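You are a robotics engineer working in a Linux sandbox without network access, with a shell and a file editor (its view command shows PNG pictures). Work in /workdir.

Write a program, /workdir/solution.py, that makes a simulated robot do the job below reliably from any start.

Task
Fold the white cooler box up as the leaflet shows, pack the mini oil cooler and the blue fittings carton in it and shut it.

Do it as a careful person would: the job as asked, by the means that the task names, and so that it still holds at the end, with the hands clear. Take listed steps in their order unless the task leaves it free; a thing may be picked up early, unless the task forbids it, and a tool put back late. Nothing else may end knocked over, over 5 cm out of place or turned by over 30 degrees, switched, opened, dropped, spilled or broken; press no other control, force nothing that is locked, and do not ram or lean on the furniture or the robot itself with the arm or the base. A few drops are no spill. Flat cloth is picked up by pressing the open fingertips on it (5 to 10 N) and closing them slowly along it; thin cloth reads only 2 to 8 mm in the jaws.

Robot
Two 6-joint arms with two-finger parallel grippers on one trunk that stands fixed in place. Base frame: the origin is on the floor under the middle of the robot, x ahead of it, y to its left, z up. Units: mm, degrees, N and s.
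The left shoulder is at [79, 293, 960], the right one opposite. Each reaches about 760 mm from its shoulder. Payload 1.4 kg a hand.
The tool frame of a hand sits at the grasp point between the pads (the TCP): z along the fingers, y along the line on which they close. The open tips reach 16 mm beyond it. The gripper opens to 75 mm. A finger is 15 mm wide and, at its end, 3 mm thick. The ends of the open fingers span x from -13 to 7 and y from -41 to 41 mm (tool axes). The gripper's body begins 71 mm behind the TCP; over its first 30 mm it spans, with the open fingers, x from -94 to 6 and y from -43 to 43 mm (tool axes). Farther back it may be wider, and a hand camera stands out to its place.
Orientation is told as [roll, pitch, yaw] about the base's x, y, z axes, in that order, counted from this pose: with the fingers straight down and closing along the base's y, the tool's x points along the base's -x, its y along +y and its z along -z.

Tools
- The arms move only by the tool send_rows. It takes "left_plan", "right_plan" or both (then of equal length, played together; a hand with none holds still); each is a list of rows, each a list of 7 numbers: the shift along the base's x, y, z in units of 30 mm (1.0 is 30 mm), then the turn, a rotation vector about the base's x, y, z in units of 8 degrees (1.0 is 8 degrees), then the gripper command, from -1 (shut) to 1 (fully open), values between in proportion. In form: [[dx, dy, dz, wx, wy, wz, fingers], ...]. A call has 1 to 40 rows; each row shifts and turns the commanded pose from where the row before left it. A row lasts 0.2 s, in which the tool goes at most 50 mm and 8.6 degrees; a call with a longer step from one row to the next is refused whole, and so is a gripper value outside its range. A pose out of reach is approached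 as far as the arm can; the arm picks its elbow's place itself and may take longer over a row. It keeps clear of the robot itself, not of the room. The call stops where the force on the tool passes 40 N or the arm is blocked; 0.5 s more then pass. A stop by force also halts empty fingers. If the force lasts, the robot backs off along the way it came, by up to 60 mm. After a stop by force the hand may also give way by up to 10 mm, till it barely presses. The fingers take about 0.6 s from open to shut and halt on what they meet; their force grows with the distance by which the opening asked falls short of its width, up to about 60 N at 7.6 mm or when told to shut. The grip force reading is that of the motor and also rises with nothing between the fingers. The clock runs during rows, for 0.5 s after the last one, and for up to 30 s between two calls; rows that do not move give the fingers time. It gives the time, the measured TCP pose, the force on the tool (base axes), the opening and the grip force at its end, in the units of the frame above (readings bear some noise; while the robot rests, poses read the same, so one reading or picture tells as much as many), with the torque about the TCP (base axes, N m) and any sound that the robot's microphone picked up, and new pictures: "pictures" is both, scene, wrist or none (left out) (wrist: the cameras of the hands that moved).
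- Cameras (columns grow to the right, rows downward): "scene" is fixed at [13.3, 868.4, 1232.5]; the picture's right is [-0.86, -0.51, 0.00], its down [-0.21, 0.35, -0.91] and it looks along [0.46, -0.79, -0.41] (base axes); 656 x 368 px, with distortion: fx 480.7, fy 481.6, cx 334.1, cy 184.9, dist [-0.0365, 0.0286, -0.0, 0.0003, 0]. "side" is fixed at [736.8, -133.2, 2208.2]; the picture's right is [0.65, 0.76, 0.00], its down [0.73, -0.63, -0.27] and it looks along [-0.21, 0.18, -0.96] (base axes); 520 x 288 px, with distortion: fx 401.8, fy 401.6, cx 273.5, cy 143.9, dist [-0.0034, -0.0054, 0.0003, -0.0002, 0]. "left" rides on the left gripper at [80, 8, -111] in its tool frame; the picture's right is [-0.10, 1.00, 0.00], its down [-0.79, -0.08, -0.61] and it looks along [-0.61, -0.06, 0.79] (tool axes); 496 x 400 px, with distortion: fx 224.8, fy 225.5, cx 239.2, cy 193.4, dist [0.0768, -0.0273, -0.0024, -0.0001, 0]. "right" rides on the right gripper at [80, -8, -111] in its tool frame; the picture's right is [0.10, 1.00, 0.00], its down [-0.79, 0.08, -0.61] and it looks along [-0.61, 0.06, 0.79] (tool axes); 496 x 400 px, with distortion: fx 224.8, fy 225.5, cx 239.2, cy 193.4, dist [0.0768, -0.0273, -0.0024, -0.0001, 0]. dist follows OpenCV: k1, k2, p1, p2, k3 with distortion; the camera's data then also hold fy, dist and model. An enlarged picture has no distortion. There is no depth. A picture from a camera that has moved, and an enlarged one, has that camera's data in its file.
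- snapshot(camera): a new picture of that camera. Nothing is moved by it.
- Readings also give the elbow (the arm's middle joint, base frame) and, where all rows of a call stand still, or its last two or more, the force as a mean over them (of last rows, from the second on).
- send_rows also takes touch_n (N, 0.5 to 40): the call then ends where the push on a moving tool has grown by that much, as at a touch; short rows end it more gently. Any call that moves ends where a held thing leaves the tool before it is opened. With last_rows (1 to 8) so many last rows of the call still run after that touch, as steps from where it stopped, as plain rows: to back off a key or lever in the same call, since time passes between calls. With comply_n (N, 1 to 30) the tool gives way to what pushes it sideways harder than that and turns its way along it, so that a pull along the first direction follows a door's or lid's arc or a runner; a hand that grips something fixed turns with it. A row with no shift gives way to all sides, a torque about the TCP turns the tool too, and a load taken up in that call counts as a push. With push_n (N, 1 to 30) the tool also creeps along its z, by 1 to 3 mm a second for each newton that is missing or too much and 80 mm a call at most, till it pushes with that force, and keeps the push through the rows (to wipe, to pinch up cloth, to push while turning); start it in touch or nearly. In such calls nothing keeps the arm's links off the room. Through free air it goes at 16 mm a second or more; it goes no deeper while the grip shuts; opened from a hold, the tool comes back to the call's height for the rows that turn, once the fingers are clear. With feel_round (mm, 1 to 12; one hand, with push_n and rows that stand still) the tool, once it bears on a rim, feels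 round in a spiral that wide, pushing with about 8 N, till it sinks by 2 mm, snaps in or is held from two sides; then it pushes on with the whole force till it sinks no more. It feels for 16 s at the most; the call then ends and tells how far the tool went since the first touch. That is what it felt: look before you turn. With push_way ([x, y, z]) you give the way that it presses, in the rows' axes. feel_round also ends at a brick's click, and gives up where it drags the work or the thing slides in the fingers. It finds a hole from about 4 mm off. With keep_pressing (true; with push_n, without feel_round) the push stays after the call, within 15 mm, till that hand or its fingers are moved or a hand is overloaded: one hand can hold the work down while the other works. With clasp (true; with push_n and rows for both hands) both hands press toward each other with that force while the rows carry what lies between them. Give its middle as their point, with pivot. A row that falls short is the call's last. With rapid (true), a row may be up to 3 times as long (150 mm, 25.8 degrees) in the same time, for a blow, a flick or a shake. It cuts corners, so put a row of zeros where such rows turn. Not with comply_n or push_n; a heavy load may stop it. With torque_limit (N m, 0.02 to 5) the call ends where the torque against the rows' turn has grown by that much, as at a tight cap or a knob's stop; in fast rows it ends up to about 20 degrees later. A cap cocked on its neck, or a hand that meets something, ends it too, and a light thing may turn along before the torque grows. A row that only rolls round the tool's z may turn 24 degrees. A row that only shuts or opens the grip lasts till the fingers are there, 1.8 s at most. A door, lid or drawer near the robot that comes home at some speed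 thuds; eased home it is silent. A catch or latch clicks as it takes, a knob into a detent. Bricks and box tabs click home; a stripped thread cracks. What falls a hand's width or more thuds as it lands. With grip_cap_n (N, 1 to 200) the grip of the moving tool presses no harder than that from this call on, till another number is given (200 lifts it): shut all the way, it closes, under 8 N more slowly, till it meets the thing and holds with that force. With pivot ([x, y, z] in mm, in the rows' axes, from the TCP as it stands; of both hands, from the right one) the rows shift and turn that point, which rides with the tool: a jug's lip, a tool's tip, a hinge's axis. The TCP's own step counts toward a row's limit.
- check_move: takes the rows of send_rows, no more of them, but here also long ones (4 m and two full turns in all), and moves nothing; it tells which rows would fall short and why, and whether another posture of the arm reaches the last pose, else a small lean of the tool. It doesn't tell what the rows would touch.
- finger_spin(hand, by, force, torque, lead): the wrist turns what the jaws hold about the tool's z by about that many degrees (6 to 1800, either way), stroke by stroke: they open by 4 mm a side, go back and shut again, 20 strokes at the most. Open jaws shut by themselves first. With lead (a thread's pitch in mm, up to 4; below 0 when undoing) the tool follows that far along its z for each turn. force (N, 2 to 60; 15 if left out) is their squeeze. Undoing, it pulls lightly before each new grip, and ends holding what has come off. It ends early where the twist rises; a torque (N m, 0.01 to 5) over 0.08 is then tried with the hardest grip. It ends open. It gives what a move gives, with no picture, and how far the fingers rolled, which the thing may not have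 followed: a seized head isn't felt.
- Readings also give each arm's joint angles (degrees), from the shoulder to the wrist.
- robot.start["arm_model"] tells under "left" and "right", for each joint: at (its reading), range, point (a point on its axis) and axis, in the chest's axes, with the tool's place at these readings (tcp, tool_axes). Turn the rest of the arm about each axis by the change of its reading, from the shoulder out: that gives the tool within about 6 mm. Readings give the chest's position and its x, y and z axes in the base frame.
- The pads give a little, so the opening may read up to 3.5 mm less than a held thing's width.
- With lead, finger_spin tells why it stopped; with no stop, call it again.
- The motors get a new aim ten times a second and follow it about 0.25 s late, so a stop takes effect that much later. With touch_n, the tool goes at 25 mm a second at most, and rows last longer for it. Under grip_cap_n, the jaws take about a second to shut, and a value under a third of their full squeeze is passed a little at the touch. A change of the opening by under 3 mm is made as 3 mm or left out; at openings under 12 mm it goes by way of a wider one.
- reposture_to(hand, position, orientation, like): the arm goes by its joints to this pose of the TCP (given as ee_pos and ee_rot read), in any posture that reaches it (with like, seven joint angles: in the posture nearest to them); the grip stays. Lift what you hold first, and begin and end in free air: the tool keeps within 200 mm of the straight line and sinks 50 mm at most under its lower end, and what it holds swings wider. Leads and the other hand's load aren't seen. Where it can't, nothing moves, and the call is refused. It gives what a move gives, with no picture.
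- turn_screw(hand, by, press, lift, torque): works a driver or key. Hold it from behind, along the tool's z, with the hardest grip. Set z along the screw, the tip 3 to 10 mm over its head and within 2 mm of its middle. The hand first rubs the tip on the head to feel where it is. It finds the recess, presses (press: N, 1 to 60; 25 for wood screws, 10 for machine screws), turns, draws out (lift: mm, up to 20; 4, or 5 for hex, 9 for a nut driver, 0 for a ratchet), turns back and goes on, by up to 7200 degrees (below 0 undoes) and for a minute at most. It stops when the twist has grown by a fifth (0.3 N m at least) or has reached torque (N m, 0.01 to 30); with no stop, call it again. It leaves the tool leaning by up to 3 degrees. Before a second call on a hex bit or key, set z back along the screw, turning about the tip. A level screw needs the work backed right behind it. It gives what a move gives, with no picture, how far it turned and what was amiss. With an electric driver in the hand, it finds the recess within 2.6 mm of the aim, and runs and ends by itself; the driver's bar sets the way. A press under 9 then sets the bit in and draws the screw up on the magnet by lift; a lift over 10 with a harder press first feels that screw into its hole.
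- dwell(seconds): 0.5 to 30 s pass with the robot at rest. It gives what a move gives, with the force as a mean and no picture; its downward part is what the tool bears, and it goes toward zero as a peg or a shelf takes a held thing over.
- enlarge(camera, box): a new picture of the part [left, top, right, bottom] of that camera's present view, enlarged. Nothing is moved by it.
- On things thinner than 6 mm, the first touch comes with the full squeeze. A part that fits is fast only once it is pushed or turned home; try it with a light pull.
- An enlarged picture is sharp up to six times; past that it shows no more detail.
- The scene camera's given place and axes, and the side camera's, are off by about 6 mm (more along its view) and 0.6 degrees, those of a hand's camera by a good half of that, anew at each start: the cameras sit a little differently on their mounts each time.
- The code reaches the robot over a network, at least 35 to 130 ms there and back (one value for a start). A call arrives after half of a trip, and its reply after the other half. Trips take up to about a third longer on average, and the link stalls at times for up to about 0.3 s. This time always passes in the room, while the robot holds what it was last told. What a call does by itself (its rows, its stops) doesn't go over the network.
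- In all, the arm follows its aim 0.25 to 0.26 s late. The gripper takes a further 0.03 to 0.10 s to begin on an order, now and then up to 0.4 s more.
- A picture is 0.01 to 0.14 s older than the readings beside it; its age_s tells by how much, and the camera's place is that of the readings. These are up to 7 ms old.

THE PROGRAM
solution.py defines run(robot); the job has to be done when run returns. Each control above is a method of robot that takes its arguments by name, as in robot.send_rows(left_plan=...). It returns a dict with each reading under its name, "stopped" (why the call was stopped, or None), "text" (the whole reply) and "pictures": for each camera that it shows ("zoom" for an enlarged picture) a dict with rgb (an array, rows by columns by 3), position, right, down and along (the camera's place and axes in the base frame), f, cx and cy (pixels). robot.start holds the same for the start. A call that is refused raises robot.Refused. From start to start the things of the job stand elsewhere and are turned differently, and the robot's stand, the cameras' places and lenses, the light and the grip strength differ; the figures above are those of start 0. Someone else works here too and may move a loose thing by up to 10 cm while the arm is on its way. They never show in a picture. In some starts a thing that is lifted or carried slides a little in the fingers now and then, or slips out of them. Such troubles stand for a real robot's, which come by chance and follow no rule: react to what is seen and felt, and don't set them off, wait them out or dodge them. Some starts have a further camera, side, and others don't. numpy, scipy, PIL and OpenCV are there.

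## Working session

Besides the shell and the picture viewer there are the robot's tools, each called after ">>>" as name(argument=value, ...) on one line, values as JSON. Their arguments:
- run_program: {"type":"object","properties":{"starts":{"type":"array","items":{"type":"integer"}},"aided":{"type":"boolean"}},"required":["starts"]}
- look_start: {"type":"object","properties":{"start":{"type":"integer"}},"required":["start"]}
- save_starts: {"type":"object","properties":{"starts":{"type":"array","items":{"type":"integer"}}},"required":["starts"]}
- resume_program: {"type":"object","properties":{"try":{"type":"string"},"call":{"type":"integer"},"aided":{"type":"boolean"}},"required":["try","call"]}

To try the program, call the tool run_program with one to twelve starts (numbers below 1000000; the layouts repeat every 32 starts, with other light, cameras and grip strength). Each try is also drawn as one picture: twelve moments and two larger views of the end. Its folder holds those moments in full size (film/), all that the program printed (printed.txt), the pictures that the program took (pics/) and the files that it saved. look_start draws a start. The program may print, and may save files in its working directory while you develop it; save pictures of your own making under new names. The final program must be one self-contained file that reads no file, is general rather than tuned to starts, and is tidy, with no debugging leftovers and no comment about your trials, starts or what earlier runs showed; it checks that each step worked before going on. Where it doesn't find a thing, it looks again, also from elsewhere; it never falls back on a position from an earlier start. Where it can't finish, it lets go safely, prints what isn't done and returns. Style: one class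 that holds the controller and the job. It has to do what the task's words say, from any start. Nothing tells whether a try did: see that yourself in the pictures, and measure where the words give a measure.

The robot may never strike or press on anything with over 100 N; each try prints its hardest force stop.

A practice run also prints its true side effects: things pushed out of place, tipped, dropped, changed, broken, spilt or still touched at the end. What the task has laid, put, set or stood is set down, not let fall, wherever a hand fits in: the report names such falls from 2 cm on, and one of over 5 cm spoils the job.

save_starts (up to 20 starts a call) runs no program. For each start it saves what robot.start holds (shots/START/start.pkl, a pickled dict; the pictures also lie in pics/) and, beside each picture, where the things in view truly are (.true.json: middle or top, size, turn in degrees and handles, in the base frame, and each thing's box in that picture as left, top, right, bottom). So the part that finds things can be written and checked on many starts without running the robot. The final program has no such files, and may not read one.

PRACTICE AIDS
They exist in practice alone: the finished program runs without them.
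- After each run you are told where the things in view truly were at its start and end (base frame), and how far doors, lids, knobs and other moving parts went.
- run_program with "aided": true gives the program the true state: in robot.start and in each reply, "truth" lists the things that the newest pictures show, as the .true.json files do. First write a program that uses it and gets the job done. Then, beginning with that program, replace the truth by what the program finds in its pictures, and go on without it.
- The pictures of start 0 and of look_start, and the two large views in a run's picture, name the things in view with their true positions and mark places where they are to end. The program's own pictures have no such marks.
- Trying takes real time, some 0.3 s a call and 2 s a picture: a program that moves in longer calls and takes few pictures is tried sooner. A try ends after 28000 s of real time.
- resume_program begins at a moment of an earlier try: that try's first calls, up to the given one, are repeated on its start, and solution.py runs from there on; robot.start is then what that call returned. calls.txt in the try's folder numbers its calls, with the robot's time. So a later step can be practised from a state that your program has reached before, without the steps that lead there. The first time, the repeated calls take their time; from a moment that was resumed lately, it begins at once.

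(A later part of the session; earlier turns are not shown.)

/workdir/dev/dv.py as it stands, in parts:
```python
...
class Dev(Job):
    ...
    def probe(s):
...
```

```bash
cd /workdir; for n in 10 1; do echo == $n; tail -n +2 runs/067_start$n/steps.txt | sed -E 's/ [lr](9[0-9]|8[0-9])\b//g; s/stopped in row//; s/TROUBLE\([^)]*\)[^)]*\)/TR/; s/ e-?[0-9]+,-?[0-9]+,-?[0-9]+//g' | cut -c1-190; done
```

```text
== 10
 >350,0,-60 >370,80,-100 >350,0,-60 STOP53( 18 (left hand): the arm was blocked) TR B349,5,-64 [58 t74]
 nipRS:R(48,0,1,50) B348,4,-64 RS21-0 [72 t91]
 turnRS:R(0,-12,1,15) B351,1,-64 RS83-1 [88 t118]
 >428,0,-46 carry:R(RS,20,15,-1) B418,1,-46 [103 t134]
 nipLS:R(48,0,-1,50) B421,-2,-45 LS24+0 [117 t151]
 turnLS:R(0,22,-1,15) r70 B423,2,-45 LS83+1 [132 t178]
 >355,45,2 carry:L(LS,20,0,1) B351,47,3 [147 t197]
 earRF:R(-12,1,0,152) r75 r67 B352,47,3 RF87+0 [168 t234]
 earLF:R(0,-1,28,152) r67 B351,47,3 LF88+0 [187 t271]
 earLB:L(0,-1,28,152) B350,48,3 LB88+1 [204 t306]
 earRB:L(0,1,0,152) l71 l73 B351,49,3 RB86+0 [222 t340]
 nipIW:L(23,0,1,34) B351,49,3 IW5+3 [236 t358]
 nipIW:R(23,0,1,34) r74 B351,46,3 [247 t374]
 nipIW:L(23,-7,1,34) l0! TROUBLE(something is not where it was) B351,46,3 [250 t378]
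 nipIW:R(23,-7,1,34) B351,44,3 IW11+2 [260 t393]
 nipIW:R(23,7,1,34) B352,42,3 RF88-4 IW16+1 [272 t408]
 hoistIW:R(-22,-12,1,28,122) B352,43,3 IW51+2 WT4-2 FW27+0 [294 t447]
 roll:R(20,0,-1) l78 r67 l61 B356,59,5 IW36-10 WT1+14 FW51-3 RESCUE [321 t485]
 hoistIW:R(-22,-12,1,15,122) B356,59,5 IW54+0 FW28+1 [344 t536]
 roll:R(0,25,-1) r55 STOP372( 3 (right hand): the held thing left) TR B361,59,4 IW60-14 WT1+19 FW47-7 RESCUE [377 t579]
 roll:R(-20,25,-1) l61 r75 STOP406( 3 (left hand): the force on the too) TR B360,46,5 IW80-13 WT3+14 RESCUE [411 t625]
 roll:R(0,0,-1) l59 r53 STOP440( 2 (left hand): the force on the too) TR l64 r48 B364,25,3 IW82-32 WT9+12 FW52-50 RESCUE [445 t673]
 roll:R(-20,0,-1) l62 r55 l68 r23! B365,25,4 IW83+7 WT32-4 FW52-52 RESCUE [477 t718]
 UNFINISHED Unfinished('lock the front wall')
== 1
 >375,40,-52 >428,0,-46 >428,0,-46 shiftblu:R(0,-1,0,24) blue@406,-182,753,-140,0 blue@400,-249,753,-179,0 B459,56,17 [66 t84]
 slid to 446,15,-15 l0! B410,22,-6 [75 t97]
 slid to 428,-0,-46 B375,5,-28 [84 t112]
 l5! slid to 428,-0,-46 r44 B415,-8,-36 [93 t126]
 slid to 428,0,-46 B421,14,-47 [102 t138]
 nipLS:R(48,0,-1,50) r75 B424,12,-46 LS22-0 [114 t155]
 turnLS:R(0,22,-1,15) B424,16,-46 LS83-1 [130 t182]
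 >375,40,-52 carry:L(LS,20,0,-1) l75 B366,46,-51 [145 t201]
 nipRS:R(48,0,1,50) B365,45,-51 RS22-1 [159 t219]
 turnRS:R(0,-12,1,15) r56 B370,44,-52 RS83-1 [173 t245]
 >355,45,2 carry:L(LS,0,0,1) B345,48,3 [183 t261]
 earRF:R(0,1,0,152) r63 r54 B344,48,3 RF87+0 [202 t296]
 earLF:R(-12,-1,28,152) B345,48,3 LF87-0 [222 t334]
 earLB:L(0,-1,28,152) l71 B346,49,3 LB88+0 [242 t371]
 earRB:L(0,1,0,152) l65 l72 B346,50,3 RB88+0 [263 t408]
 nipIW:R(23,0,1,34) r0! B352,53,1 IW8-1 [275 t425]
 nipIW:L(23,-7,1,34) l52 B352,51,2 IW14+0 [288 t443]
 nipIW:R(23,-7,1,34) B351,48,2 IW19-1 [300 t460]
 hoistIW:R(22,-37,1,15,122) l63 r78 TROUBLE(right hand out of reach, approached as f) l74 B351,54,1 IW48+1 FW33+0 [320 t493]
 roll:R(20,0,-1) r71 r63 STOP338( 3 (right hand): the held thing left) TR l19! B349,89,1 IW40+2 WT1+22 FW47-12 RESCUE [343 t522]
 roll:R(20,12,-1) r68 STOP372( 3 (right hand): the held thing left) TR l15! r0! r63 B345,89,1 LS75-0 IW27-9 WT1+11 FW54-2 RS76-0 RESCUE [380 t575]
 hoistIW:R(0,-30,1,15,122) r74 B346,89,1 IW49+0 FW35+0 [399 t620]
 roll:R(0,12,-1) r73 l7! r7! r74 B334,77,0 LS83-1 IW69-16 WT1+18 FW50-3 RS83-0 RESCUE [435 t665]
 roll:R(0,0,-1) l76 r68 l64 r60 l60 r23! r72 B317,12,-9 IW74-68 WT18-7 RESCUE [473 t738]
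 roll:R(20,25,1) l66 r79 STOP492( 8 (right hand): the force on the to) TR l69 r77 l78 r71 B328,14,0 IW74+38 WT19+14 FW38+1 RESCUE [500 t790]
 roll:R(20,-12,-1) l55 r56 STOP520( 8 (right hand): the held thing left) TR r45! B331,28,2 WT18+6 FW50-25 RESCUE [525 t827]
 roll:R(0,25,-1) l67 r75 STOP547( 8 (right hand): the force on the to) TR r24! B332,45,2 WT18+6 FW52-26 RESCUE [552 t865]
 UNFINISHED Unfinished('lock the front wall')
```

```bash
cd /workdir; cat > /tmp/p.py <<'E'
import pickle,numpy as np
np.set_printoptions(precision=2,suppress=True,linewidth=200)
for n in(10,1,2,5):
    P=pickle.load(open(f'runs/067_start{n}/probe.pkl','rb'))
    for h in('left','right'):
        o=[]
        for k in(0,15):
            v=[p[2][h] for p in P[k:k+15]]; o.append('F%s sag%s creep%.2f'%((v[2]-v[5])/2,(v[2]+v[5])/2,abs(v[2]-v[1]).max()))
        print(n,h[0],' | '.join(o))
P=pickle.load(open('runs/067_start2/probe.pkl','rb'))
for p in P[:15]: print(p[1],p[2]['left'])
E
python3 /tmp/p.py
```

```text
10 l F[0.2  0.72 0.39 0.36 0.52 0.29] sag[ 0.01 -0.03  0.4   0.37 -0.04  0.08] creep0.10 | F[0.29 1.02 0.63 0.81 0.63 0.46] sag[-0.32  0.54  0.87  0.42 -0.35 -0.43] creep0.03
10 r F[0.39 0.78 0.63 0.59 0.74 0.64] sag[-0.1  -0.46 -0.24  0.14  0.15 -0.11] creep0.08 | F[0.21 0.7  0.28 0.47 0.68 0.4 ] sag[ 0.14  0.3   0.61  0.26  0.14 -0.21] creep0.06
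1 l F[0.27 0.39 0.2  0.46 0.55 0.32] sag[-0.04  0.05  0.25 -0.04 -0.19 -0.22] creep0.14 | F[0.24 0.83 0.59 0.66 0.41 0.53] sag[-0.03 -0.22 -0.06 -0.23  0.22 -0.2 ] creep0.07
1 r F[0.18 0.87 0.5  0.66 0.43 0.34] sag[ 0.19 -0.15 -0.04  0.04  0.34  0.17] creep0.02 | F[0.21 0.9  0.52 0.63 0.42 0.44] sag[ 0.08 -0.12 -0.22 -0.19  0.29 -0.05] creep0.08
2 l F[0.24 0.79 0.55 0.55 0.45 0.49] sag[-0.02 -0.38 -0.19  0.15  0.04 -0.31] creep0.04 | F[0.21 0.78 0.31 0.56 0.48 0.39] sag[-0.11 -0.01 -0.04 -0.03  0.07 -0.18] creep0.04
2 r F[0.17 0.65 0.28 0.51 0.53 0.37] sag[ 0.02  0.13  0.02  0.15  0.1  -0.04] creep0.10 | F[0.13 0.72 0.18 0.3  0.56 0.29] sag[-0.   -0.19 -0.34 -0.29  0.2  -0.07] creep0.11
5 l F[0.32 0.93 0.7  0.76 0.55 0.47] sag[ 0.09 -0.33 -0.13  0.23  0.16 -0.01] creep0.05 | F[0.31 1.02 0.35 0.52 0.59 0.4 ] sag[ 0.2  -0.1  -0.09 -0.11  0.3  -0.06] creep0.13
5 r F[0.26 0.69 0.43 0.48 0.67 0.36] sag[-0.05 -0.13 -0.41  0.11  0.18 -0.15] creep0.14 | F[0.12 1.11 0.7  0.84 0.46 0.25] sag[ 0.16 -0.24 -0.56 -0.36  0.62  0.  ] creep0.02
3 [2.77 2.01 2.49 2.78 2.48 2.22]
0 [0.25 0.44 0.41 0.71 0.48 0.21]
None [0.23 0.41 0.36 0.7  0.48 0.18]
-3 [-2.52 -2.69 -2.33 -1.84 -2.18 -2.74]
0 [-0.28 -1.12 -0.71 -0.32 -0.41 -0.82]
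None [-0.26 -1.17 -0.74 -0.4  -0.41 -0.8 ]
0.3 [-0.15 -0.73 -0.48 -0.19 -0.17 -0.49]
0.6 [ 0.09 -0.22  0.26  0.33  0.04 -0.35]
0.3 [ 0.03 -0.28  0.22  0.24 -0.05 -0.21]
0 [-0.09 -0.26  0.24  0.25 -0.06 -0.33]
-0.3 [-0.21 -0.35  0.17  0.28 -0.06 -0.35]
-0.6 [-0.3  -0.37 -0.45 -0.13 -0.16 -0.34]
-0.9 [-0.77 -0.37 -0.44 -0.11 -0.48 -0.51]
-1.2 [-0.81 -0.81 -0.95 -0.56 -0.51 -0.85]
-1.5 [-1.17 -1.28 -1.28 -0.91 -0.97 -1.3 ]
```

```bash
cd /workdir; f(){ awk -v a=$2 -v b=$3 '$1>=a && $1<=b' runs/067_start$1/trace.txt | sed -E 's/l want 0,30,[12] at [^F]*F/L F/; s/ w0.0//' | cut -c1-170; }; f 10 283 292; echo; f 10 303 319; echo; f 10 361 373; echo; f 10 396 407
```

```text
284 t428 l want -0,30,1 at -8,36,-3 F1,0,-21 r want 22,-164,22 at 17,-164,18 F-1,0,0 w22.1 |  B352,42,3 t0
285 t430 r want 22,-164,22 at 20,-165,19 F1,-1,-0 w22.1 |  B352,42,3 t0
286 t430 r want 22,-164,22 at 21,-165,20 F-0,1,0 w22.1 |  B352,42,3 t0
287 t432 l want -0,30,1 at -8,36,-3 F1,-0,-20 r want 22,-152,9 at 25,-152,15 F-1,1,-2 w22.1 |  B352,42,3 t0
288 t436 l want -0,30,1 at -8,35,-3 F0,-1,-20 r want 22,-82,75 at 26,-74,84 F1,5,2 w2.2 | IW18 WT6 FW76 B352,43,3 t0
289 t438 l want -0,30,1 at -8,36,-4 F0,-1,-21 r want 22,-105,44 at 26,-102,46 F4,3,-4 w2.2 | IW88 WT14 FW18 B352,43,3 t0
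291 t445 l want -0,30,1 at -8,36,-4 F1,-1,-21 r want 22,-124,85 at 28,-122,92 F1,-1,0 w20.4 | IW51 WT4 FW27 B352,43,3 t0
292 t447 l want -0,30,93 at -0,29,98 F0,0,2 r want 22,-124,96 at 27,-123,104 F1,0,0 w20.4 |  B352,43,3 t0

303 t462 r want 20,-118,18 at 21,-117,19 F-0,0,-1 w58.5 |  B352,43,3 t0
305 t463 l want -0,30,2 at -2,37,-2 F1,1,-20 r want 20,-118,18 at 20,-118,18 F1,1,-1 w58.5 |  B352,43,3 t0
306 t466 l want -0,30,2 at -2,35,-2 F1,-0,-19 r want 20,-86,36 at 20,-84,34 F0,3,4 w50.0 | IW54 WT2 FW67 B352,43,3 t0
307 t467 l want -0,30,2 at -3,35,-1 F1,-3,-20 r want 20,-73,38 at 19,-88,31 F2,9,-4 w45.6 | IW71 WT-1 FW57 B352,43,3 t0
308 t468 r want 20,-73,38 at 20,-86,32 F3,13,-5 w46.1 | IW68 FW59 B352,43,3 t0
309 t469 l want -0,30,2 at -3,35,-1 F0,-2,-20 r want 20,-73,38 at 19,-77,36 F2,8,-2 w43.9 | IW72 WT-4 FW70 B352,43,3 t0
310 t470 r want 20,-73,38 at 19,-77,36 F2,8,0 w43.9 |  B352,43,3 t0
311 t471 l want -0,30,2 at -3,35,-1 F1,-1,-20 r want 20,-73,38 at 19,-71,37 F1,5,-3 w43.7 | WT-2 FW77 B352,43,3 t0
312 t473 l want -0,30,2 at -3,35,-2 F0,-2,-21 r want 20,-47,24 at 15,-50,11 F1,4,-2 w28.7 | IW49 WT2 FW76 B352,43,3 t0
313 t475 l want -0,30,2 at -3,35,-2 F2,-1,-20 r want 20,-65,22 at 16,-62,18 F2,3,0 w4.4 | RF90 IW16 WT-7 FW90 LF90 B352,43,4 t0
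314 t477 l want -0,30,2 at -3,35,-1 F-0,-3,-20 r want 20,-66,21 at 16,-63,18 F7,9,-4 w4.8 | IW14 WT2 B352,43,4 t0
315 t478 l want -0,30,2 at -2,35,-2 F2,-4,-22 r want 20,-67,21 at 16,-64,18 F4,9,-3 w6.1 | IW16 WT6 LF91 B353,43,4 t0
316 t480 l want -0,30,2 at -2,35,-1 F2,-3,-23 r want 20,-68,20 at 17,-64,18 F6,12,-3 w7.8 | IW18 WT10 LF93 B353,44,4 t1
317 t481 l want -0,30,2 at -2,36,-2 F3,-1,-21 r want 20,-66,21 at 17,-62,19 F-1,4,0 w4.4 | RF90 IW14 WT-1 LF90 B353,44,4 t0
318 t483 l want -0,30,2 at -2,37,-2 F1,-1,-20 r want 20,-66,21 at 18,-59,21 F-0,1,1 w29.9 | RF88 IW30 WT-0 FW81 LF88 B353,44,4 t0
319 t485 l want -0,30,86 at 7,28,87 F0,-0,1 r want 20,-66,89 at 25,-55,98 F-0,1,1 w29.8 | IW36 WT1 FW51 B356,59,5 t0

361 t556 r want 0,-73,38 at 9,-69,47 F0,7,-4 w45.9 | IW47 FW90 B356,59,5 t0
362 t558 L F1,-2,-19 r want 0,-73,38 at 9,-66,48 F1,5,-3 w44.7 | IW64 B356,59,5 t0
363 t559 r want 0,-73,38 at 9,-66,47 F2,5,-6 w44.7 |  B356,59,5 t0
364 t560 L F1,-0,-20 r want -0,-73,38 at 8,-64,47 F2,5,-9 w43.9 | IW73 B356,59,5 t0
365 t561 r want -0,-73,38 at 8,-65,46 F1,4,-12 w43.9 |  B356,59,5 t0
366 t563 L F-0,-0,-19 r want -0,-47,24 at 8,-69,29 F2,7,-21 w42.8 | RF88 IW116 WT8 RS90 FW47 LS90 LF88 B356,59,5 t0
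367 t565 L F1,-1,-20 r want -0,-65,22 at 8,-77,29 F1,5,-12 w42.7 | RF93 LF93 B356,59,5 t0
368 t567 L F-0,-1,-19 r want -0,-65,22 at 9,-77,30 F2,7,-13 w42.3 | RF100 IW118 WT5 LF100 B356,59,5 t0
369 t568 L F0,-1,-20 r want -0,-65,22 at 9,-77,29 F2,6,-12 w42.3 | RF107 LF107 B356,59,5 t0
370 t570 L F0,-1,-20 r want -0,-65,22 at 9,-77,29 F2,8,-13 w42.3 | RF113 LF113 B356,59,5 t0
371 t572 L F1,-0,-19 r want -0,-66,21 at 8,-77,27 F1,7,-16 w41.8 | RF124 FW50 LF124 B356,59,5 t0
372 t574 L F1,0,-0 r want 0,-67,21 at 13,-97,33 F0,1,-6 w13.1 | RF88 IW60 WT6 RS84 FW59 LS83 LF88 B363,51,5 t0
373 t576 l want -5,43,31 at -8,52,22 F-1,1,1 | IW44 WT8 FW66 B363,51,5 t0

396 t608 L F-0,0,-19 r want -20,-73,38 at -10,-53,51 F2,2,-2 w35.5 | IW102 WT5 FW80 B361,59,4 t0
397 t608 r want -20,-73,38 at -10,-56,49 F0,-1,-4 w35.4 | IW105 FW78 B361,59,4 t0
398 t609 L F-0,0,-19 r want -20,-73,38 at -10,-54,46 F2,1,-8 w32.1 | IW109 RS85 LS85 B361,59,4 t0
399 t610 r want -20,-73,38 at -9,-56,45 F-0,-2,-7 w32.0 |  B361,59,4 t0
400 t612 L F-1,3,-18 r want -20,-47,24 at -10,-25,16 F-1,-6,-12 w27.9 | RF90 IW137 WT16 RS90 FW91 LS90 LF90 B361,59,4 t0
401 t614 L F-0,1,-18 r want -20,-65,22 at -12,-46,9 F-1,-3,-2 w0.0 | WT14 B361,59,4 t0
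402 t615 L F-1,0,-18 r want -20,-66,21 at -13,-45,3 F-0,-3,-5 w0.0 |  B361,59,4 t0
403 t616 L F-1,-0,-16 r want -20,-67,21 at -13,-45,0 F1,-2,-7 w0.0 | WT13 B361,59,4 t0
404 t618 L F0,0,-16 r want -20,-68,20 at -12,-45,-0 F0,-2,-9 w0.0 | WT10 B361,59,4 t0
405 t619 L F2,-0,-18 r want -20,-66,21 at -12,-42,2 F-3,-8,2 w0.0 | IW140 B361,59,4 t0
406 t620 L F-0,0,1 w10.0 r want -20,-66,21 at -9,-25,5 F-0,2,-0 w25.3 | RF88 IW93 WT4 RS85 FW54 LS84 LF88 B360,48,5 t0
407 t622 l want -4,40,32 at -9,48,22 F-1,1,2 | IW82 RS84 FW52 LS83 B360,48,5 t0
```

```bash
cd /workdir && wc -l src/*.py dev/dv.py && cat src/a_geo.py
```

```text
  303 src/a_geo.py
   50 src/b_const.py
   14 src/c_head.py
  156 src/d_see.py
   93 src/e_move.py
   58 src/f_plan.py
  227 src/g_steps.py
  121 src/h_job.py
  124 dev/dv.py
 1146 total
"""Folds the flat blank into a box as its leaflet shows, packs the cooler and the carton, and shuts the lid.

Lengths are in mm, angles in degrees and forces in N. A pose is a 4 x 4 matrix. The box's own frame lies
in the middle of its base, with x towards its right side and y towards its lid.
"""
import itertools
from collections import ChainMap,Counter
from contextlib import suppress
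from functools import lru_cache,partial
from operator import itemgetter
from types import SimpleNamespace

import cv2
import numpy as np
from scipy.spatial.transform import Rotation

# ---- Geometry

UP=np.array([0,0,1.])
ZERO=np.zeros(3)
def unit(v):
    v=np.asarray(v,float); return v/np.sqrt(v@v)
def norm(v): return np.linalg.norm(v,axis=-1)
def cross(a,b): return np.array([a[1]*b[2]-a[2]*b[1],a[2]*b[0]-a[0]*b[2],a[0]*b[1]-a[1]*b[0]])
def cos_sin(angle): return np.cos(np.radians(angle)),np.sin(np.radians(angle))
def tan(angle): return np.tan(np.radians(angle))
def ramp(value,low,high): return np.clip((value-low)/(high-low),0,1)
def rot(vector): return cv2.Rodrigues(np.radians(np.asarray(vector,float)))[0]
def rotvec(R): return np.degrees(Rotation.from_matrix(R).as_rotvec())
def TF(R,p):
    T=np.eye(4); T[:3,:3]=R; T[:3,3]=p; return T
def shift(p): return TF(np.eye(3),p)
def inv(T): return TF(T[:3,:3].T,-T[:3,:3].T@T[:3,3])
def at(T,points): return np.asarray(points,float)@T[:3,:3].T+T[:3,3]
def about(point,vector):
    R=rot(vector); return TF(R,point-R@point)
def twist(x): return TF(rot(x[3:]),x[:3])
def untwist(T): return np.r_[T[:3,3],rotvec(T[:3,:3])]
def apart(A,B):
    """The distance and the angle between two poses."""
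    return norm(A[:3,3]-B[:3,3]),norm(rotvec(A[:3,:3]@B[:3,:3].T))
def blend(A,B,t): return TF(rot(rotvec(B[:3,:3]@A[:3,:3].T)*t)@A[:3,:3],A[:3,3]*(1-t)+B[:3,3]*t)
def axes(z,x):
    z=unit(z); x=unit(x-z*(z@x)); return np.array([x,cross(z,x),z]).T
def distances(A,B): return np.sqrt(np.maximum((A*A).sum(1)[:,None]+(B*B).sum(1)-2*A@B.T,0))

# ---- The robot

HANDS=('left','right')
OTHER={'left':'right','right':'left'}
SIDE={'left':1,'right':-1}
SHOULDER={h:np.array([60,SIDE[h]*300,960.]) for h in HANDS}
JOINT_AXIS=np.array([[0,0,1],[0,1,0],[0,1,0],[0,1,0],[0,0,-1],[1,0,0.]])
JOINT_POINT=np.array([[0,0,0],[20,0,0],[20,0,264],[265,0,324],[339,0,324],[339,0,324.]])
JOINT_ZERO=np.array([0,0,90,0,90,0.])
JOINT_SIGN={'left':np.array([-1,1,1,1,-1,-1.]),'right':np.ones(6)}
JOINT_LOW=np.array([-148,-88,2,-88,2,-118.])
JOINT_HIGH=np.array([173,118,175,88,178,118.])
STIFFNESS=np.array([80,80,80,10,10,10.])  # N m per radian
FRICTION=np.array([.25,.85,.55,.55,.5,.4])  # degrees by which a joint trails its command
LINK_MASS=np.array([0,1.4,1.,.45,.4,.6])
LINK_MIDDLE=np.array([[0,0,0],[20,0,130],[140,0,324],[320,0,340],[370,0,324],[410,0,324.]])
SCREW=np.array([np.block([[np.cross(np.eye(3),a),np.cross(p,a)[:,None]],[np.zeros(4)]]) for a,p in zip(JOINT_AXIS,JOINT_POINT)])
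TOOL=TF([[0,0,1],[0,1,0],[-1,0,0]],(505.3,0,280))
DOWN=np.diag([-1.,1,-1])
TIP=np.array([0,0,16.])
# Spheres (x, y, z, radius) round a finger, the hand and the links.
FINGER=np.array([(0,2,5,9),(-10,5,-18,16),(-22,10,-45,23)])
PALM=np.array([(x,y*side,z,27) for x,y,z in((-15,22,-85),(-70,22,-85),(-44,40,-105)) for side in(1,-1)]+[(-44,0,-135,38),(82,0,-113,24),(35,0,-118,14)])
ARM=np.array([(339,0,324,43),(339,0,380,40),(300,0,385,40),(265,0,324,50),(210,0,324,46),(150,0,324,41),(90,0,320,41.)])
ARM_LINK=[4,3,3,3,2,2,2]
def links(hand,q):
    a=np.radians((q-JOINT_ZERO)*JOINT_SIGN[hand])[:,None,None]; L=np.eye(4)+np.sin(a)*SCREW+(1-np.cos(a))*(SCREW@SCREW); L[0,:3,3]+=SHOULDER[hand]
    for j in range(1,6): L[j]=L[j-1]@L[j]
    return L
def on_links(L,points): return np.einsum('jab,jb->ja',L[:,:3,:3],points)+L[:,:3,3]
def joint_axes(hand,L): return np.einsum('jab,jb->aj',L[:,:3,:3],JOINT_AXIS)*JOINT_SIGN[hand]
def fk(hand,q): return links(hand,q)[5]@TOOL
def ik(hand,T):
    """The joint angles for a tool pose, or None if it is too far away."""
    R=T[:3,:3]; wrist=T[:3,3]-166.3*R[:,2]-44*R[:,0]-SHOULDER[hand]; swing=np.arctan2(wrist[1],wrist[0])
    M=rot(-UP*np.degrees(swing))@R@TOOL[:3,:3].T; yaw=np.arcsin(np.clip(-M[1,0],-1,1)); pitch=(np.arctan2(-M[2,0],M[0,0])+np.pi/2)%(2*np.pi)-np.pi/2
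    M=(rot([0,np.degrees(pitch),0])@rot(-UP*np.degrees(yaw))).T@M
    out,up=np.hypot(*wrist[:2])-20-74*np.cos(pitch),wrist[2]+74*np.sin(pitch); upper,fore=264,np.hypot(245,60)
    cosine=(out**2+up**2-upper**2-fore**2)/(2*upper*fore)
    if abs(cosine)>1: return None
    bend=np.arccos(cosine); shoulder=np.arctan2(out,up)-np.arctan2(fore*np.sin(bend),upper+fore*cosine); elbow=bend-np.arctan2(245,60)
    return np.degrees([swing,shoulder,elbow,pitch-shoulder-elbow,yaw,np.arctan2(M[2,1],M[1,1])])*JOINT_SIGN[hand]+JOINT_ZERO
def weight_torques(hand,q):
    L=links(hand,q); a=joint_axes(hand,L); outer=lambda v:np.cumsum(v[::-1],0)[::-1]
    lever=outer(on_links(L,LINK_MIDDLE)*LINK_MASS[:,None])-on_links(L,JOINT_POINT)*outer(LINK_MASS)[:,None]
    return -9.81e-3*(lever[:,1]*a[0]-lever[:,0]*a[1])
def jacobian(hand,q,point):
    L=links(hand,q); a=joint_axes(hand,L)
    return np.vstack([cross(a,(at(L[5]@TOOL,point)-on_links(L,JOINT_POINT)).T)/1000,a])
def strain(hand,q,point,force,moment=ZERO):
    """How far the soft joints' command has to lie beyond them to exert a force."""
    return np.degrees(jacobian(hand,q,point).T@np.r_[force,moment]/STIFFNESS)
def slack(q): return min((q-JOINT_LOW).min(),(JOINT_HIGH-q).min(),q[2]-18)
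def spheres(hand,q,width):
    L=links(hand,q); finger=FINGER+(0,width/2,0,0); S=np.vstack([finger,finger*(1,-1,1,1),PALM]); S[:,:3]=at(L[5]@TOOL,S[:,:3])
    return np.vstack([S,np.c_[on_links(L[ARM_LINK],ARM[:,:3]),ARM[:,3]]])
def gap(A,B): return (distances(A[:,:3],B[:,:3])-A[:,None,3]-B[:,3]).min()
def off_platform(S): return (np.hypot(np.maximum(S[:,0]-160,0),np.maximum(S[:,2]-845,0))-S[:,3]).min()
@lru_cache
def skin(width):
    """Points on the hand's outline, in the tool frame."""
    finger=np.vstack([np.linspace(a,b,7) for a,b in(((6.5,3,16),(6.5,21,-50)),((-5,3,16),(-75,10,-55)),((0,3,16),(-35,18,-55)))])+(0,width/2,0)
    body=[(x,y,z) for x in(6,-27,-60,-94) for y,z in((15,-71),(45,-71),(67,-95))]
    half=np.vstack([finger,body,[(104,8,-115),(82,20,-95),(-44,50,-160),(6,0,-160),(-94,0,-160)]]); return np.vstack([half,half*(1,-1,1)])
def clearance(T,width,points):
    """About how far the nearest of these points is from the hand."""
    x,y,z=at(inv(T),points).T; y=abs(y); depth=16-z; thick=3+.16*depth+.2*np.clip(depth-25,0,40)
    finger=np.max([-depth,depth-87,x-6.5,(-5-depth-x)*.7,width/2-y,y-width/2-thick],0); body=np.max([z+71,-200-z,x-6.5,-94-x,y-np.clip(-26-z,45,67)],0)
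    camera=np.sqrt((x-np.clip(x,0,82))**2+y**2+(z+113)**2)-np.where(x>55,24,12)
    return min(finger.min(),body.min(),camera.min())
def tool_pose(reading,hand): return TF(Rotation.from_euler('xyz',reading[hand+'_ee_rot'],degrees=True).as_matrix()@DOWN,reading[hand+'_ee_pos'])
def pose(point,R,contact=TIP):
    """The tool pose with these axes that has its contact point at a given place."""
    return TF(R,np.asarray(point,float)-R@contact)
def corner(R,way):
    """The point of the shut fingertips that lies foremost along a direction."""
    corners=np.array([(x,y,15.5) for x in(5.5,-4) for y in(2.5,-2.5)]); lead=corners@R.T@way; weight=np.exp((lead-lead.max())/.7)
    return weight@corners/weight.sum()
def leading(R,way,depth):
    """The tip, set forward to where the shut fingers meet an edge that they push along a direction, so far up."""
    corners=np.array([(x,y*(3+.16*d),-d) for d in(0,depth) for x in(6.5,-5-d) for y in(1,-1)]); way=R.T@way
    return TIP+way*(corners@way).max()
def leaning(hand,point,lean,roll=0,swing=0):
    """Tool axes for work at a point, with the fingers leaning away from the shoulder."""
    out=rot(UP*swing)@unit((point-SHOULDER[hand])*(1,1,0)); cos,sin=cos_sin(lean)
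    return axes(out*sin-UP*cos,-out)@rot(UP*roll)
def raised(hand,T,height):
    """A pose above another, leaning as much more as the arm needs to get there."""
    tip=at(T,TIP)+UP*height; axis=unit(cross(tip-SHOULDER[hand],UP))
    for lean in range(0,60,3):
        goal=pose(tip,rot(axis*lean)@T[:3,:3]); q=ik(hand,goal)
        if q is not None and q[2]>34 and q[3]>-84: return goal
    return shift(UP*height)@T
PARK={h:pose((370,SIDE[h]*320,900),DOWN) for h in HANDS}
LOOKOUTS=[{h:pose((x,SIDE[h]*y,z),axes((tan(ahead),-SIDE[h]*tan(inward),-1),(-1,0,0))@rot(UP*SIDE[h]*roll)) for h in HANDS}
          for x,y,z,ahead,inward,roll in((315,170,980,0,4,0),(330,170,980,0,-4,-70),(400,200,1030,15,6,-12),(380,290,970,4,6,50))]
class Key:
    """A wanted tool pose with an opening, and the force and moment that its contact point is to exert."""
    def __init__(s,T,force=ZERO,width=0,contact=TIP,rows=1,moment=ZERO,shut=False):
        s.T,s.width,s.rows,s.shut=T,width,rows,shut; s.force,s.contact,s.moment=np.array([force,contact,moment],float)
    def but(s,**changes): return Key(**{**vars(s),'rows':1,**changes})
    def slack(s,**changes): return s.but(force=ZERO,moment=ZERO,**changes)
    def towards(s,goal,t):
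        mixed={n:getattr(s,n)*(1-t)+getattr(goal,n)*t for n in('force','width','contact','moment')}
        return Key(blend(s.T,goal.T,t),shut=goal.shut,**mixed)
def pressing(point,R,force=ZERO,**more):
    """A key that has the lowest corner of the shut fingertips at a point."""
    contact=corner(R,-UP); return Key(pose(point,R,contact),force,0,contact,**more)
def touch_down(key): return [key.slack(T=shift(UP*14)@key.T),key.but(force=-1.5*UP,rows=4),key.but(rows=3)]
def bearable(hand,key,press):
    """The downward force, up to the one wanted, that the soft joints give within their travel."""
    q=ik(hand,key.T)
    if q is None: return 0
    give=apart(fk(hand,q+strain(hand,q,key.contact,-20*UP)),key.T)[0]/20
    return min(press,112/give,13000/norm((key.T[:3,3]-SHOULDER[hand])[:2]))
def variants(make,*arguments,**choices):
    """All ways of calling make, as (cost, call). Each choice maps its values to what they cost."""
    found=[]
    for combination in itertools.product(*(choice.items() for choice in choices.values())):
        values,costs=zip(*combination); found.append((sum(costs),partial(make,*arguments,**dict(zip(choices,values)))))
    return found
def spread(cost,*values):
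    """A choice between zero and these values both ways, at a cost for each unit."""
    return {0:0,**{value*sign:value*cost for value in values for sign in(1,-1)}}
EITHER={1:0,-1:0}
def label(hand,make): return str((hand,make.func.__name__,make.args,make.keywords))
class Trouble(Exception):
    """A step did not go as planned and is to be tried again."""
class NoRoom(Trouble):
    """No posture has room for a step."""
class Unfinished(Exception):
    """The job can't go on."""

# ---- The blank and the goods

TABLE=740.
# Panel: (parent, a point on the crease, the way out across it). RS is the right side, RF and RB its front and
# back ears, RW the lid's right wing (L: left), FW the front wall, WT the wall top, IW the inner wall, BW the
# back wall and TK the tuck flap.
HINGE={'RS':(None,(91.5,0),(1,0)),'LS':(None,(-91.5,0),(-1,0)),
 'RF':('RS',(115,-68.2),(0,-1)),'RB':('RS',(115,68.2),(0,1)),'LF':('LS',(-115,-68.2),(0,-1)),'LB':('LS',(-115,68.2),(0,1)),
 'FW':(None,(0,-71.6),(0,-1)),'WT':('FW',(0,-116.7),(0,-1)),'IW':('WT',(0,-123.5),(0,-1)),
 'BW':(None,(0,71.5),(0,1)),'LID':('BW',(0,116.5),(0,1)),'RW':('LID',(87.1,195),(1,0)),'LW':('LID',(-87.1,195),(-1,0)),'TK':('LID',(0,249.7),(0,1))}
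PANELS=[None,*HINGE]
def mirror(outline): return [(-x,y) for x,y in outline[::-1]]
def whole(half): return half+mirror(half)
SHAPE={None:whole([(91.5,-71.6),(91.5,71.5)]),'RS':[(91.5,-68.2),(136.5,-68.2),(136.5,68.2),(91.5,68.2)],
 'RF':[(95,-127),(124.4,-127),(134.4,-107),(134.4,-68.2),(95,-68.2)],'RB':[(95,68.2),(134.4,68.2),(134.4,101),(124.3,120.4),(95,120.4)],
 'FW':whole([(92.9,-116.7),(92.9,-71.6)]),'WT':whole([(88.4,-123.5),(88.4,-116.7)]),'IW':whole([(85.4,-166.6),(88.3,-123.5)]),
 'BW':whole([(92.9,71.5),(92.9,116.5)]),'LID':whole([(87.1,116.5),(87.1,249.7)]),'TK':whole([(81.5,249.7),(70,286)]),
 'RW':[(87.1,123.3),(94.4,124.7),(100.2,128.3),(109,137.3),(116.3,148.7),(123.8,163.5),(123.8,228.2),(87.1,243)]}
SHAPE.update({'L'+part:mirror(SHAPE['R'+part]) for part in'SFBW'})
TAB=[(35.3,-169.6),(65.5,-169.6),(68,-166.6),(33,-166.6)]
SLOT=[(31.7,-68),(69,-68),(69,-62.7),(31.7,-62.7)]
# Convex pieces as (panel, outline, whether its faces are white).
PIECES=[(n,SHAPE[n],True) for n in PANELS]+[('IW',TAB,True),('IW',mirror(TAB),True),(None,SLOT,False),(None,mirror(SLOT),False)]
MIDDLE=shift((0,55,0))
# Card springs back, so each flap is bent this far. The tuck flap is to stay sprung, which holds the lid shut.
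OVERBEND={'RS':145,'LS':145,'RW':160,'LW':160,'TK':98}
SPAN={'RS':48,'LS':48,'RW':20,'LW':20,'TK':30,'IW':22}
# Places (x, y, yaw) of the box at which the arms reach what each part of the job needs.
FOR_SIDE={'RS':[(375,40,-52),(375,110,-48),(385,220,-105),(350,0,-60)],'LS':[(360,135,-85),(375,215,-80),(370,80,-100),(428,0,-46)]}
FOR_FRONT=[(360,20,5),(355,45,2)]
FOR_WINGS=[(530,0,50),(535,25,53),(528,70,54),(535,110,58)]
FOR_LID=[(410,10,10),(410,50,10)]
COOLER,CARTON='mini oil cooler','blue fittings carton'
SIZE={COOLER:(140,48,26),CARTON:(80,34,26)}
BERTH={COOLER:shift((0,25,1.5)),CARTON:shift((-25,-28,1.5))}
def lying(x,y,yaw,z=TABLE+1.5): return TF(rot(UP*yaw),(x,y,z))
def between(box,goal,t): return blend(box@MIDDLE,goal@MIDDLE,t)@inv(MIDDLE)
def planar(T): return np.array([T[0,3],T[1,3],np.degrees(np.arctan2(T[1,0],T[0,0]))])
def chain(name): return [] if name is None else chain(HINGE[name][0])+[name]
def crease(name):
    """A point on a crease, the way out across it and its axis, in the flat blank."""
    _,point,out=HINGE[name]; out=np.r_[out,0.]; return np.r_[point,0.],out,cross(out,UP)
def flap_length(name):
    point,out,_=crease(name); return max((np.array(SHAPE[name])-point[:2])@out[:2])
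def panel(name,folds):
    """Where a panel of the flat blank goes when the creases are bent by these angles."""
    if name is None: return np.eye(4)
    point,_,axis=crease(name); return panel(HINGE[name][0],folds)@about(point,axis*folds.get(name,0))
def borders(outline):
    """Start, end and outward normal of each of an outline's edges."""
    corners=np.pad(np.array(outline,float),((0,0),(0,1)))
    return [(a,b,unit(cross(b-a,UP))) for a,b in zip(corners,np.roll(corners,-1,0))]
def rim(outline,step): return np.vstack([np.linspace(a,b,int(norm(b-a)/step)+1,endpoint=False) for a,b,_ in borders(outline)])
def rectangle(length,width): return whole([(length/2,-width/2),(length/2,width/2)])
RIM={n:rim(SHAPE[n],9) for n in PANELS}
def cloud(folds,names=PANELS): return np.vstack([at(panel(n,folds),RIM[n]) for n in names])
def is_crease(name,a,b):
    joined=[crease(n) for n in HINGE if name in(n,HINGE[n][0])]
    return any(abs((a-point)@out)+abs((b-point)@out)<.5 for point,out,_ in joined)
def slabs():
    """The planes that bound each piece, and whether they show white."""
    planes=np.tile([0,0,1.,-99],(len(PIECES),10,1)); white=np.zeros(planes.shape[:2],bool)
    for i,(name,outline,card) in enumerate(PIECES):
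        half=1.5 if card else 1.6; faces=[((0,0,1,-half),card),((0,0,-1,-half),card)]
        faces+=[((*out,-out@a),card and is_crease(name,a,b)) for a,b,out in borders(outline)]
        planes[i,:len(faces)],white[i,:len(faces)]=zip(*faces)
    return planes,white
def cut_edges():
    """Points along the cut edges: their places, outward normals and panels."""
    found=[]
    for name,outline,_ in PIECES:
        for a,b,out in borders(outline):
            count=int((norm(b-a)-1)/5)
            if not is_crease(name,a,b): found+=[(a+(b-a)*(i+.5)/count+UP*z,out,PANELS.index(name)) for i in range(count) for z in(1.5,-1.5)]
    return map(np.array,zip(*found))
PLANES,PLANE_WHITE=slabs()
EDGE,EDGE_OUT,EDGE_PANEL=cut_edges()
PIECE_PANEL=[PANELS.index(name) for name,_,_ in PIECES]
MOVES=np.array([[hinge in chain(name) for hinge in HINGE] for name in PANELS])
def cast(frames,eye,rays):
    """How far rays go before they meet the box, and whether they meet white card there."""
    local=np.linalg.inv(frames)[PIECE_PANEL]; planes=(PLANES@local).astype('f4')
    height=planes@np.r_[eye,1].astype('f4'); slope=planes[...,:3]@rays.T.astype('f4'); reach=-height[...,None]/np.where(slope==0,1e-9,slope)
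    enter=np.where(slope<0,reach,0); near=enter.max(1); near[near>np.where(slope<0,np.inf,reach).min(1)]=np.inf
    piece,ray=near.argmin(0),np.arange(len(rays)); depth=near[piece,ray]
    return depth,PLANE_WHITE[piece,enter[piece,:,ray].argmax(1)]&np.isfinite(depth)

# ---- Pictures

def camera_pose(camera): return TF(np.c_[camera['right'],camera['down'],camera['along']],camera['position'])
def project(camera,points):
    z=np.maximum(points[...,2],1); x,y=points[...,0]/z,points[...,1]/z
    if 'dist' in camera:
        k1,k2,p1,p2,k3=map(float,camera['dist']); r2=np.minimum(x*x+y*y,2.6); scale=1+r2*(k1+r2*(k2+r2*k3))
        x,y=x*scale+2*p1*x*y+p2*(r2+2*x*x),y*scale+p1*(r2+2*y*y)+2*p2*x*y
    return np.stack([camera['cx']+camera['f']*x,camera['cy']+camera.get('fy',camera['f'])*y],-1)
def gradient(camera,points):
    """How the pixels of points in the camera's frame move with them."""
    return np.stack([project(camera,points+step)-project(camera,points-step) for step in np.eye(3)*.5],-1)
def sample(image,pixels):
    flat=pixels.reshape(-1,2).astype('f4'); padded=np.pad(flat,((0,1024-len(flat)%1024),(0,0))).reshape(-1,1024,2)
    return cv2.remap(image,padded,None,cv2.INTER_LINEAR).ravel()[:len(flat)].reshape(pixels.shape[:-1])
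def fill(image,pixels,value=1): cv2.fillConvexPoly(image,cv2.convexHull(np.clip(pixels,-9999,9999).round().astype('i4')),value)
def grown(mask,radius): return cv2.dilate(mask.astype('u1'),cv2.getStructuringElement(cv2.MORPH_ELLIPSE,(2*radius+1,)*2))>0
def hand_mask(camera,tool,width):
    """The pixels that a hand covers in its own camera, given the tool's pose in that camera."""
    mask=np.zeros(camera['rgb'].shape[:2],'u1'); knuckle=[(6.5,0,-10),(6.5,7,-10),(-30,0,-10),(-30,5,-10)]
    for side,part in itertools.product((1,-1),([(6.5,0,16),(-5,0,16),(6.5,3,16),(-5,3,16)],[(6.5,0,-62),(6.5,23,-62),(6.5,23,-48),(-94,0,-62),(-94,10,-62)])):
        fill(mask,project(camera,at(tool,(np.array(knuckle+part)+(0,width/2,0))*(1,side,1))))
    fill(mask,project(camera,at(tool,list(itertools.product((6,-94),(-60,60),(-60,-100))))))
    return mask
def colours(rgb,card):
    """How much each pixel looks like card, wood and so on, given the colour that card has in this camera."""
    rgb=cv2.GaussianBlur((rgb/card).astype('f4'),(0,0),.7)
    r,g,b=np.moveaxis(rgb+.03,2,0); warm,red=np.log(r/b),np.log(r/g); least=rgb.min(2); white=np.maximum(least-.8*(rgb.max(2)-least),0)
    return {'white':white,'card':ramp(white,.22,.42),'wood':ramp(warm,.25,.4)*ramp(red,.08,.16)*ramp(red,.8,.6)*ramp(red/np.maximum(warm,.1),.25,.33),
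            'blue':ramp(-warm,.45,.85),'red':ramp(red,.65,1.),'dark':ramp(rgb.max(2),.36,.18)*ramp(abs(warm),.6,.35),'grey':ramp(abs(warm),.42,.22)}
def find_edges(image,pixels,normals,reach):
    """The best step from light to dark along each normal: its offset, and its contrast from 0 to 1."""
    steps=np.arange(-reach-2.5,reach+2.51,.5); values=sample(image,pixels[:,None]+normals[:,None]*steps[:,None])
    contrast=(values[:,:-8]-values[:,8:])/np.maximum(values[:,:-8],.25); fall=values[:,2:-6]-values[:,6:-2]; steps=steps[4:-4]
    peak=(fall[:,1:-1]>=fall[:,:-2])&(fall[:,1:-1]>fall[:,2:]); merit=peak*np.minimum(contrast[:,1:-1],.6)*np.exp(-(steps[1:-1]/(reach+1))**2)
    i,k=np.arange(len(pixels)),merit.argmax(1)+1; a,b,c=fall[i,k-1],fall[i,k],fall[i,k+1]
    return steps[k]+.5*np.clip(.5*(a-c)/np.minimum(a-2*b+c,-1e-6),-1,1),contrast[i,k]*peak[i,k-1]
```

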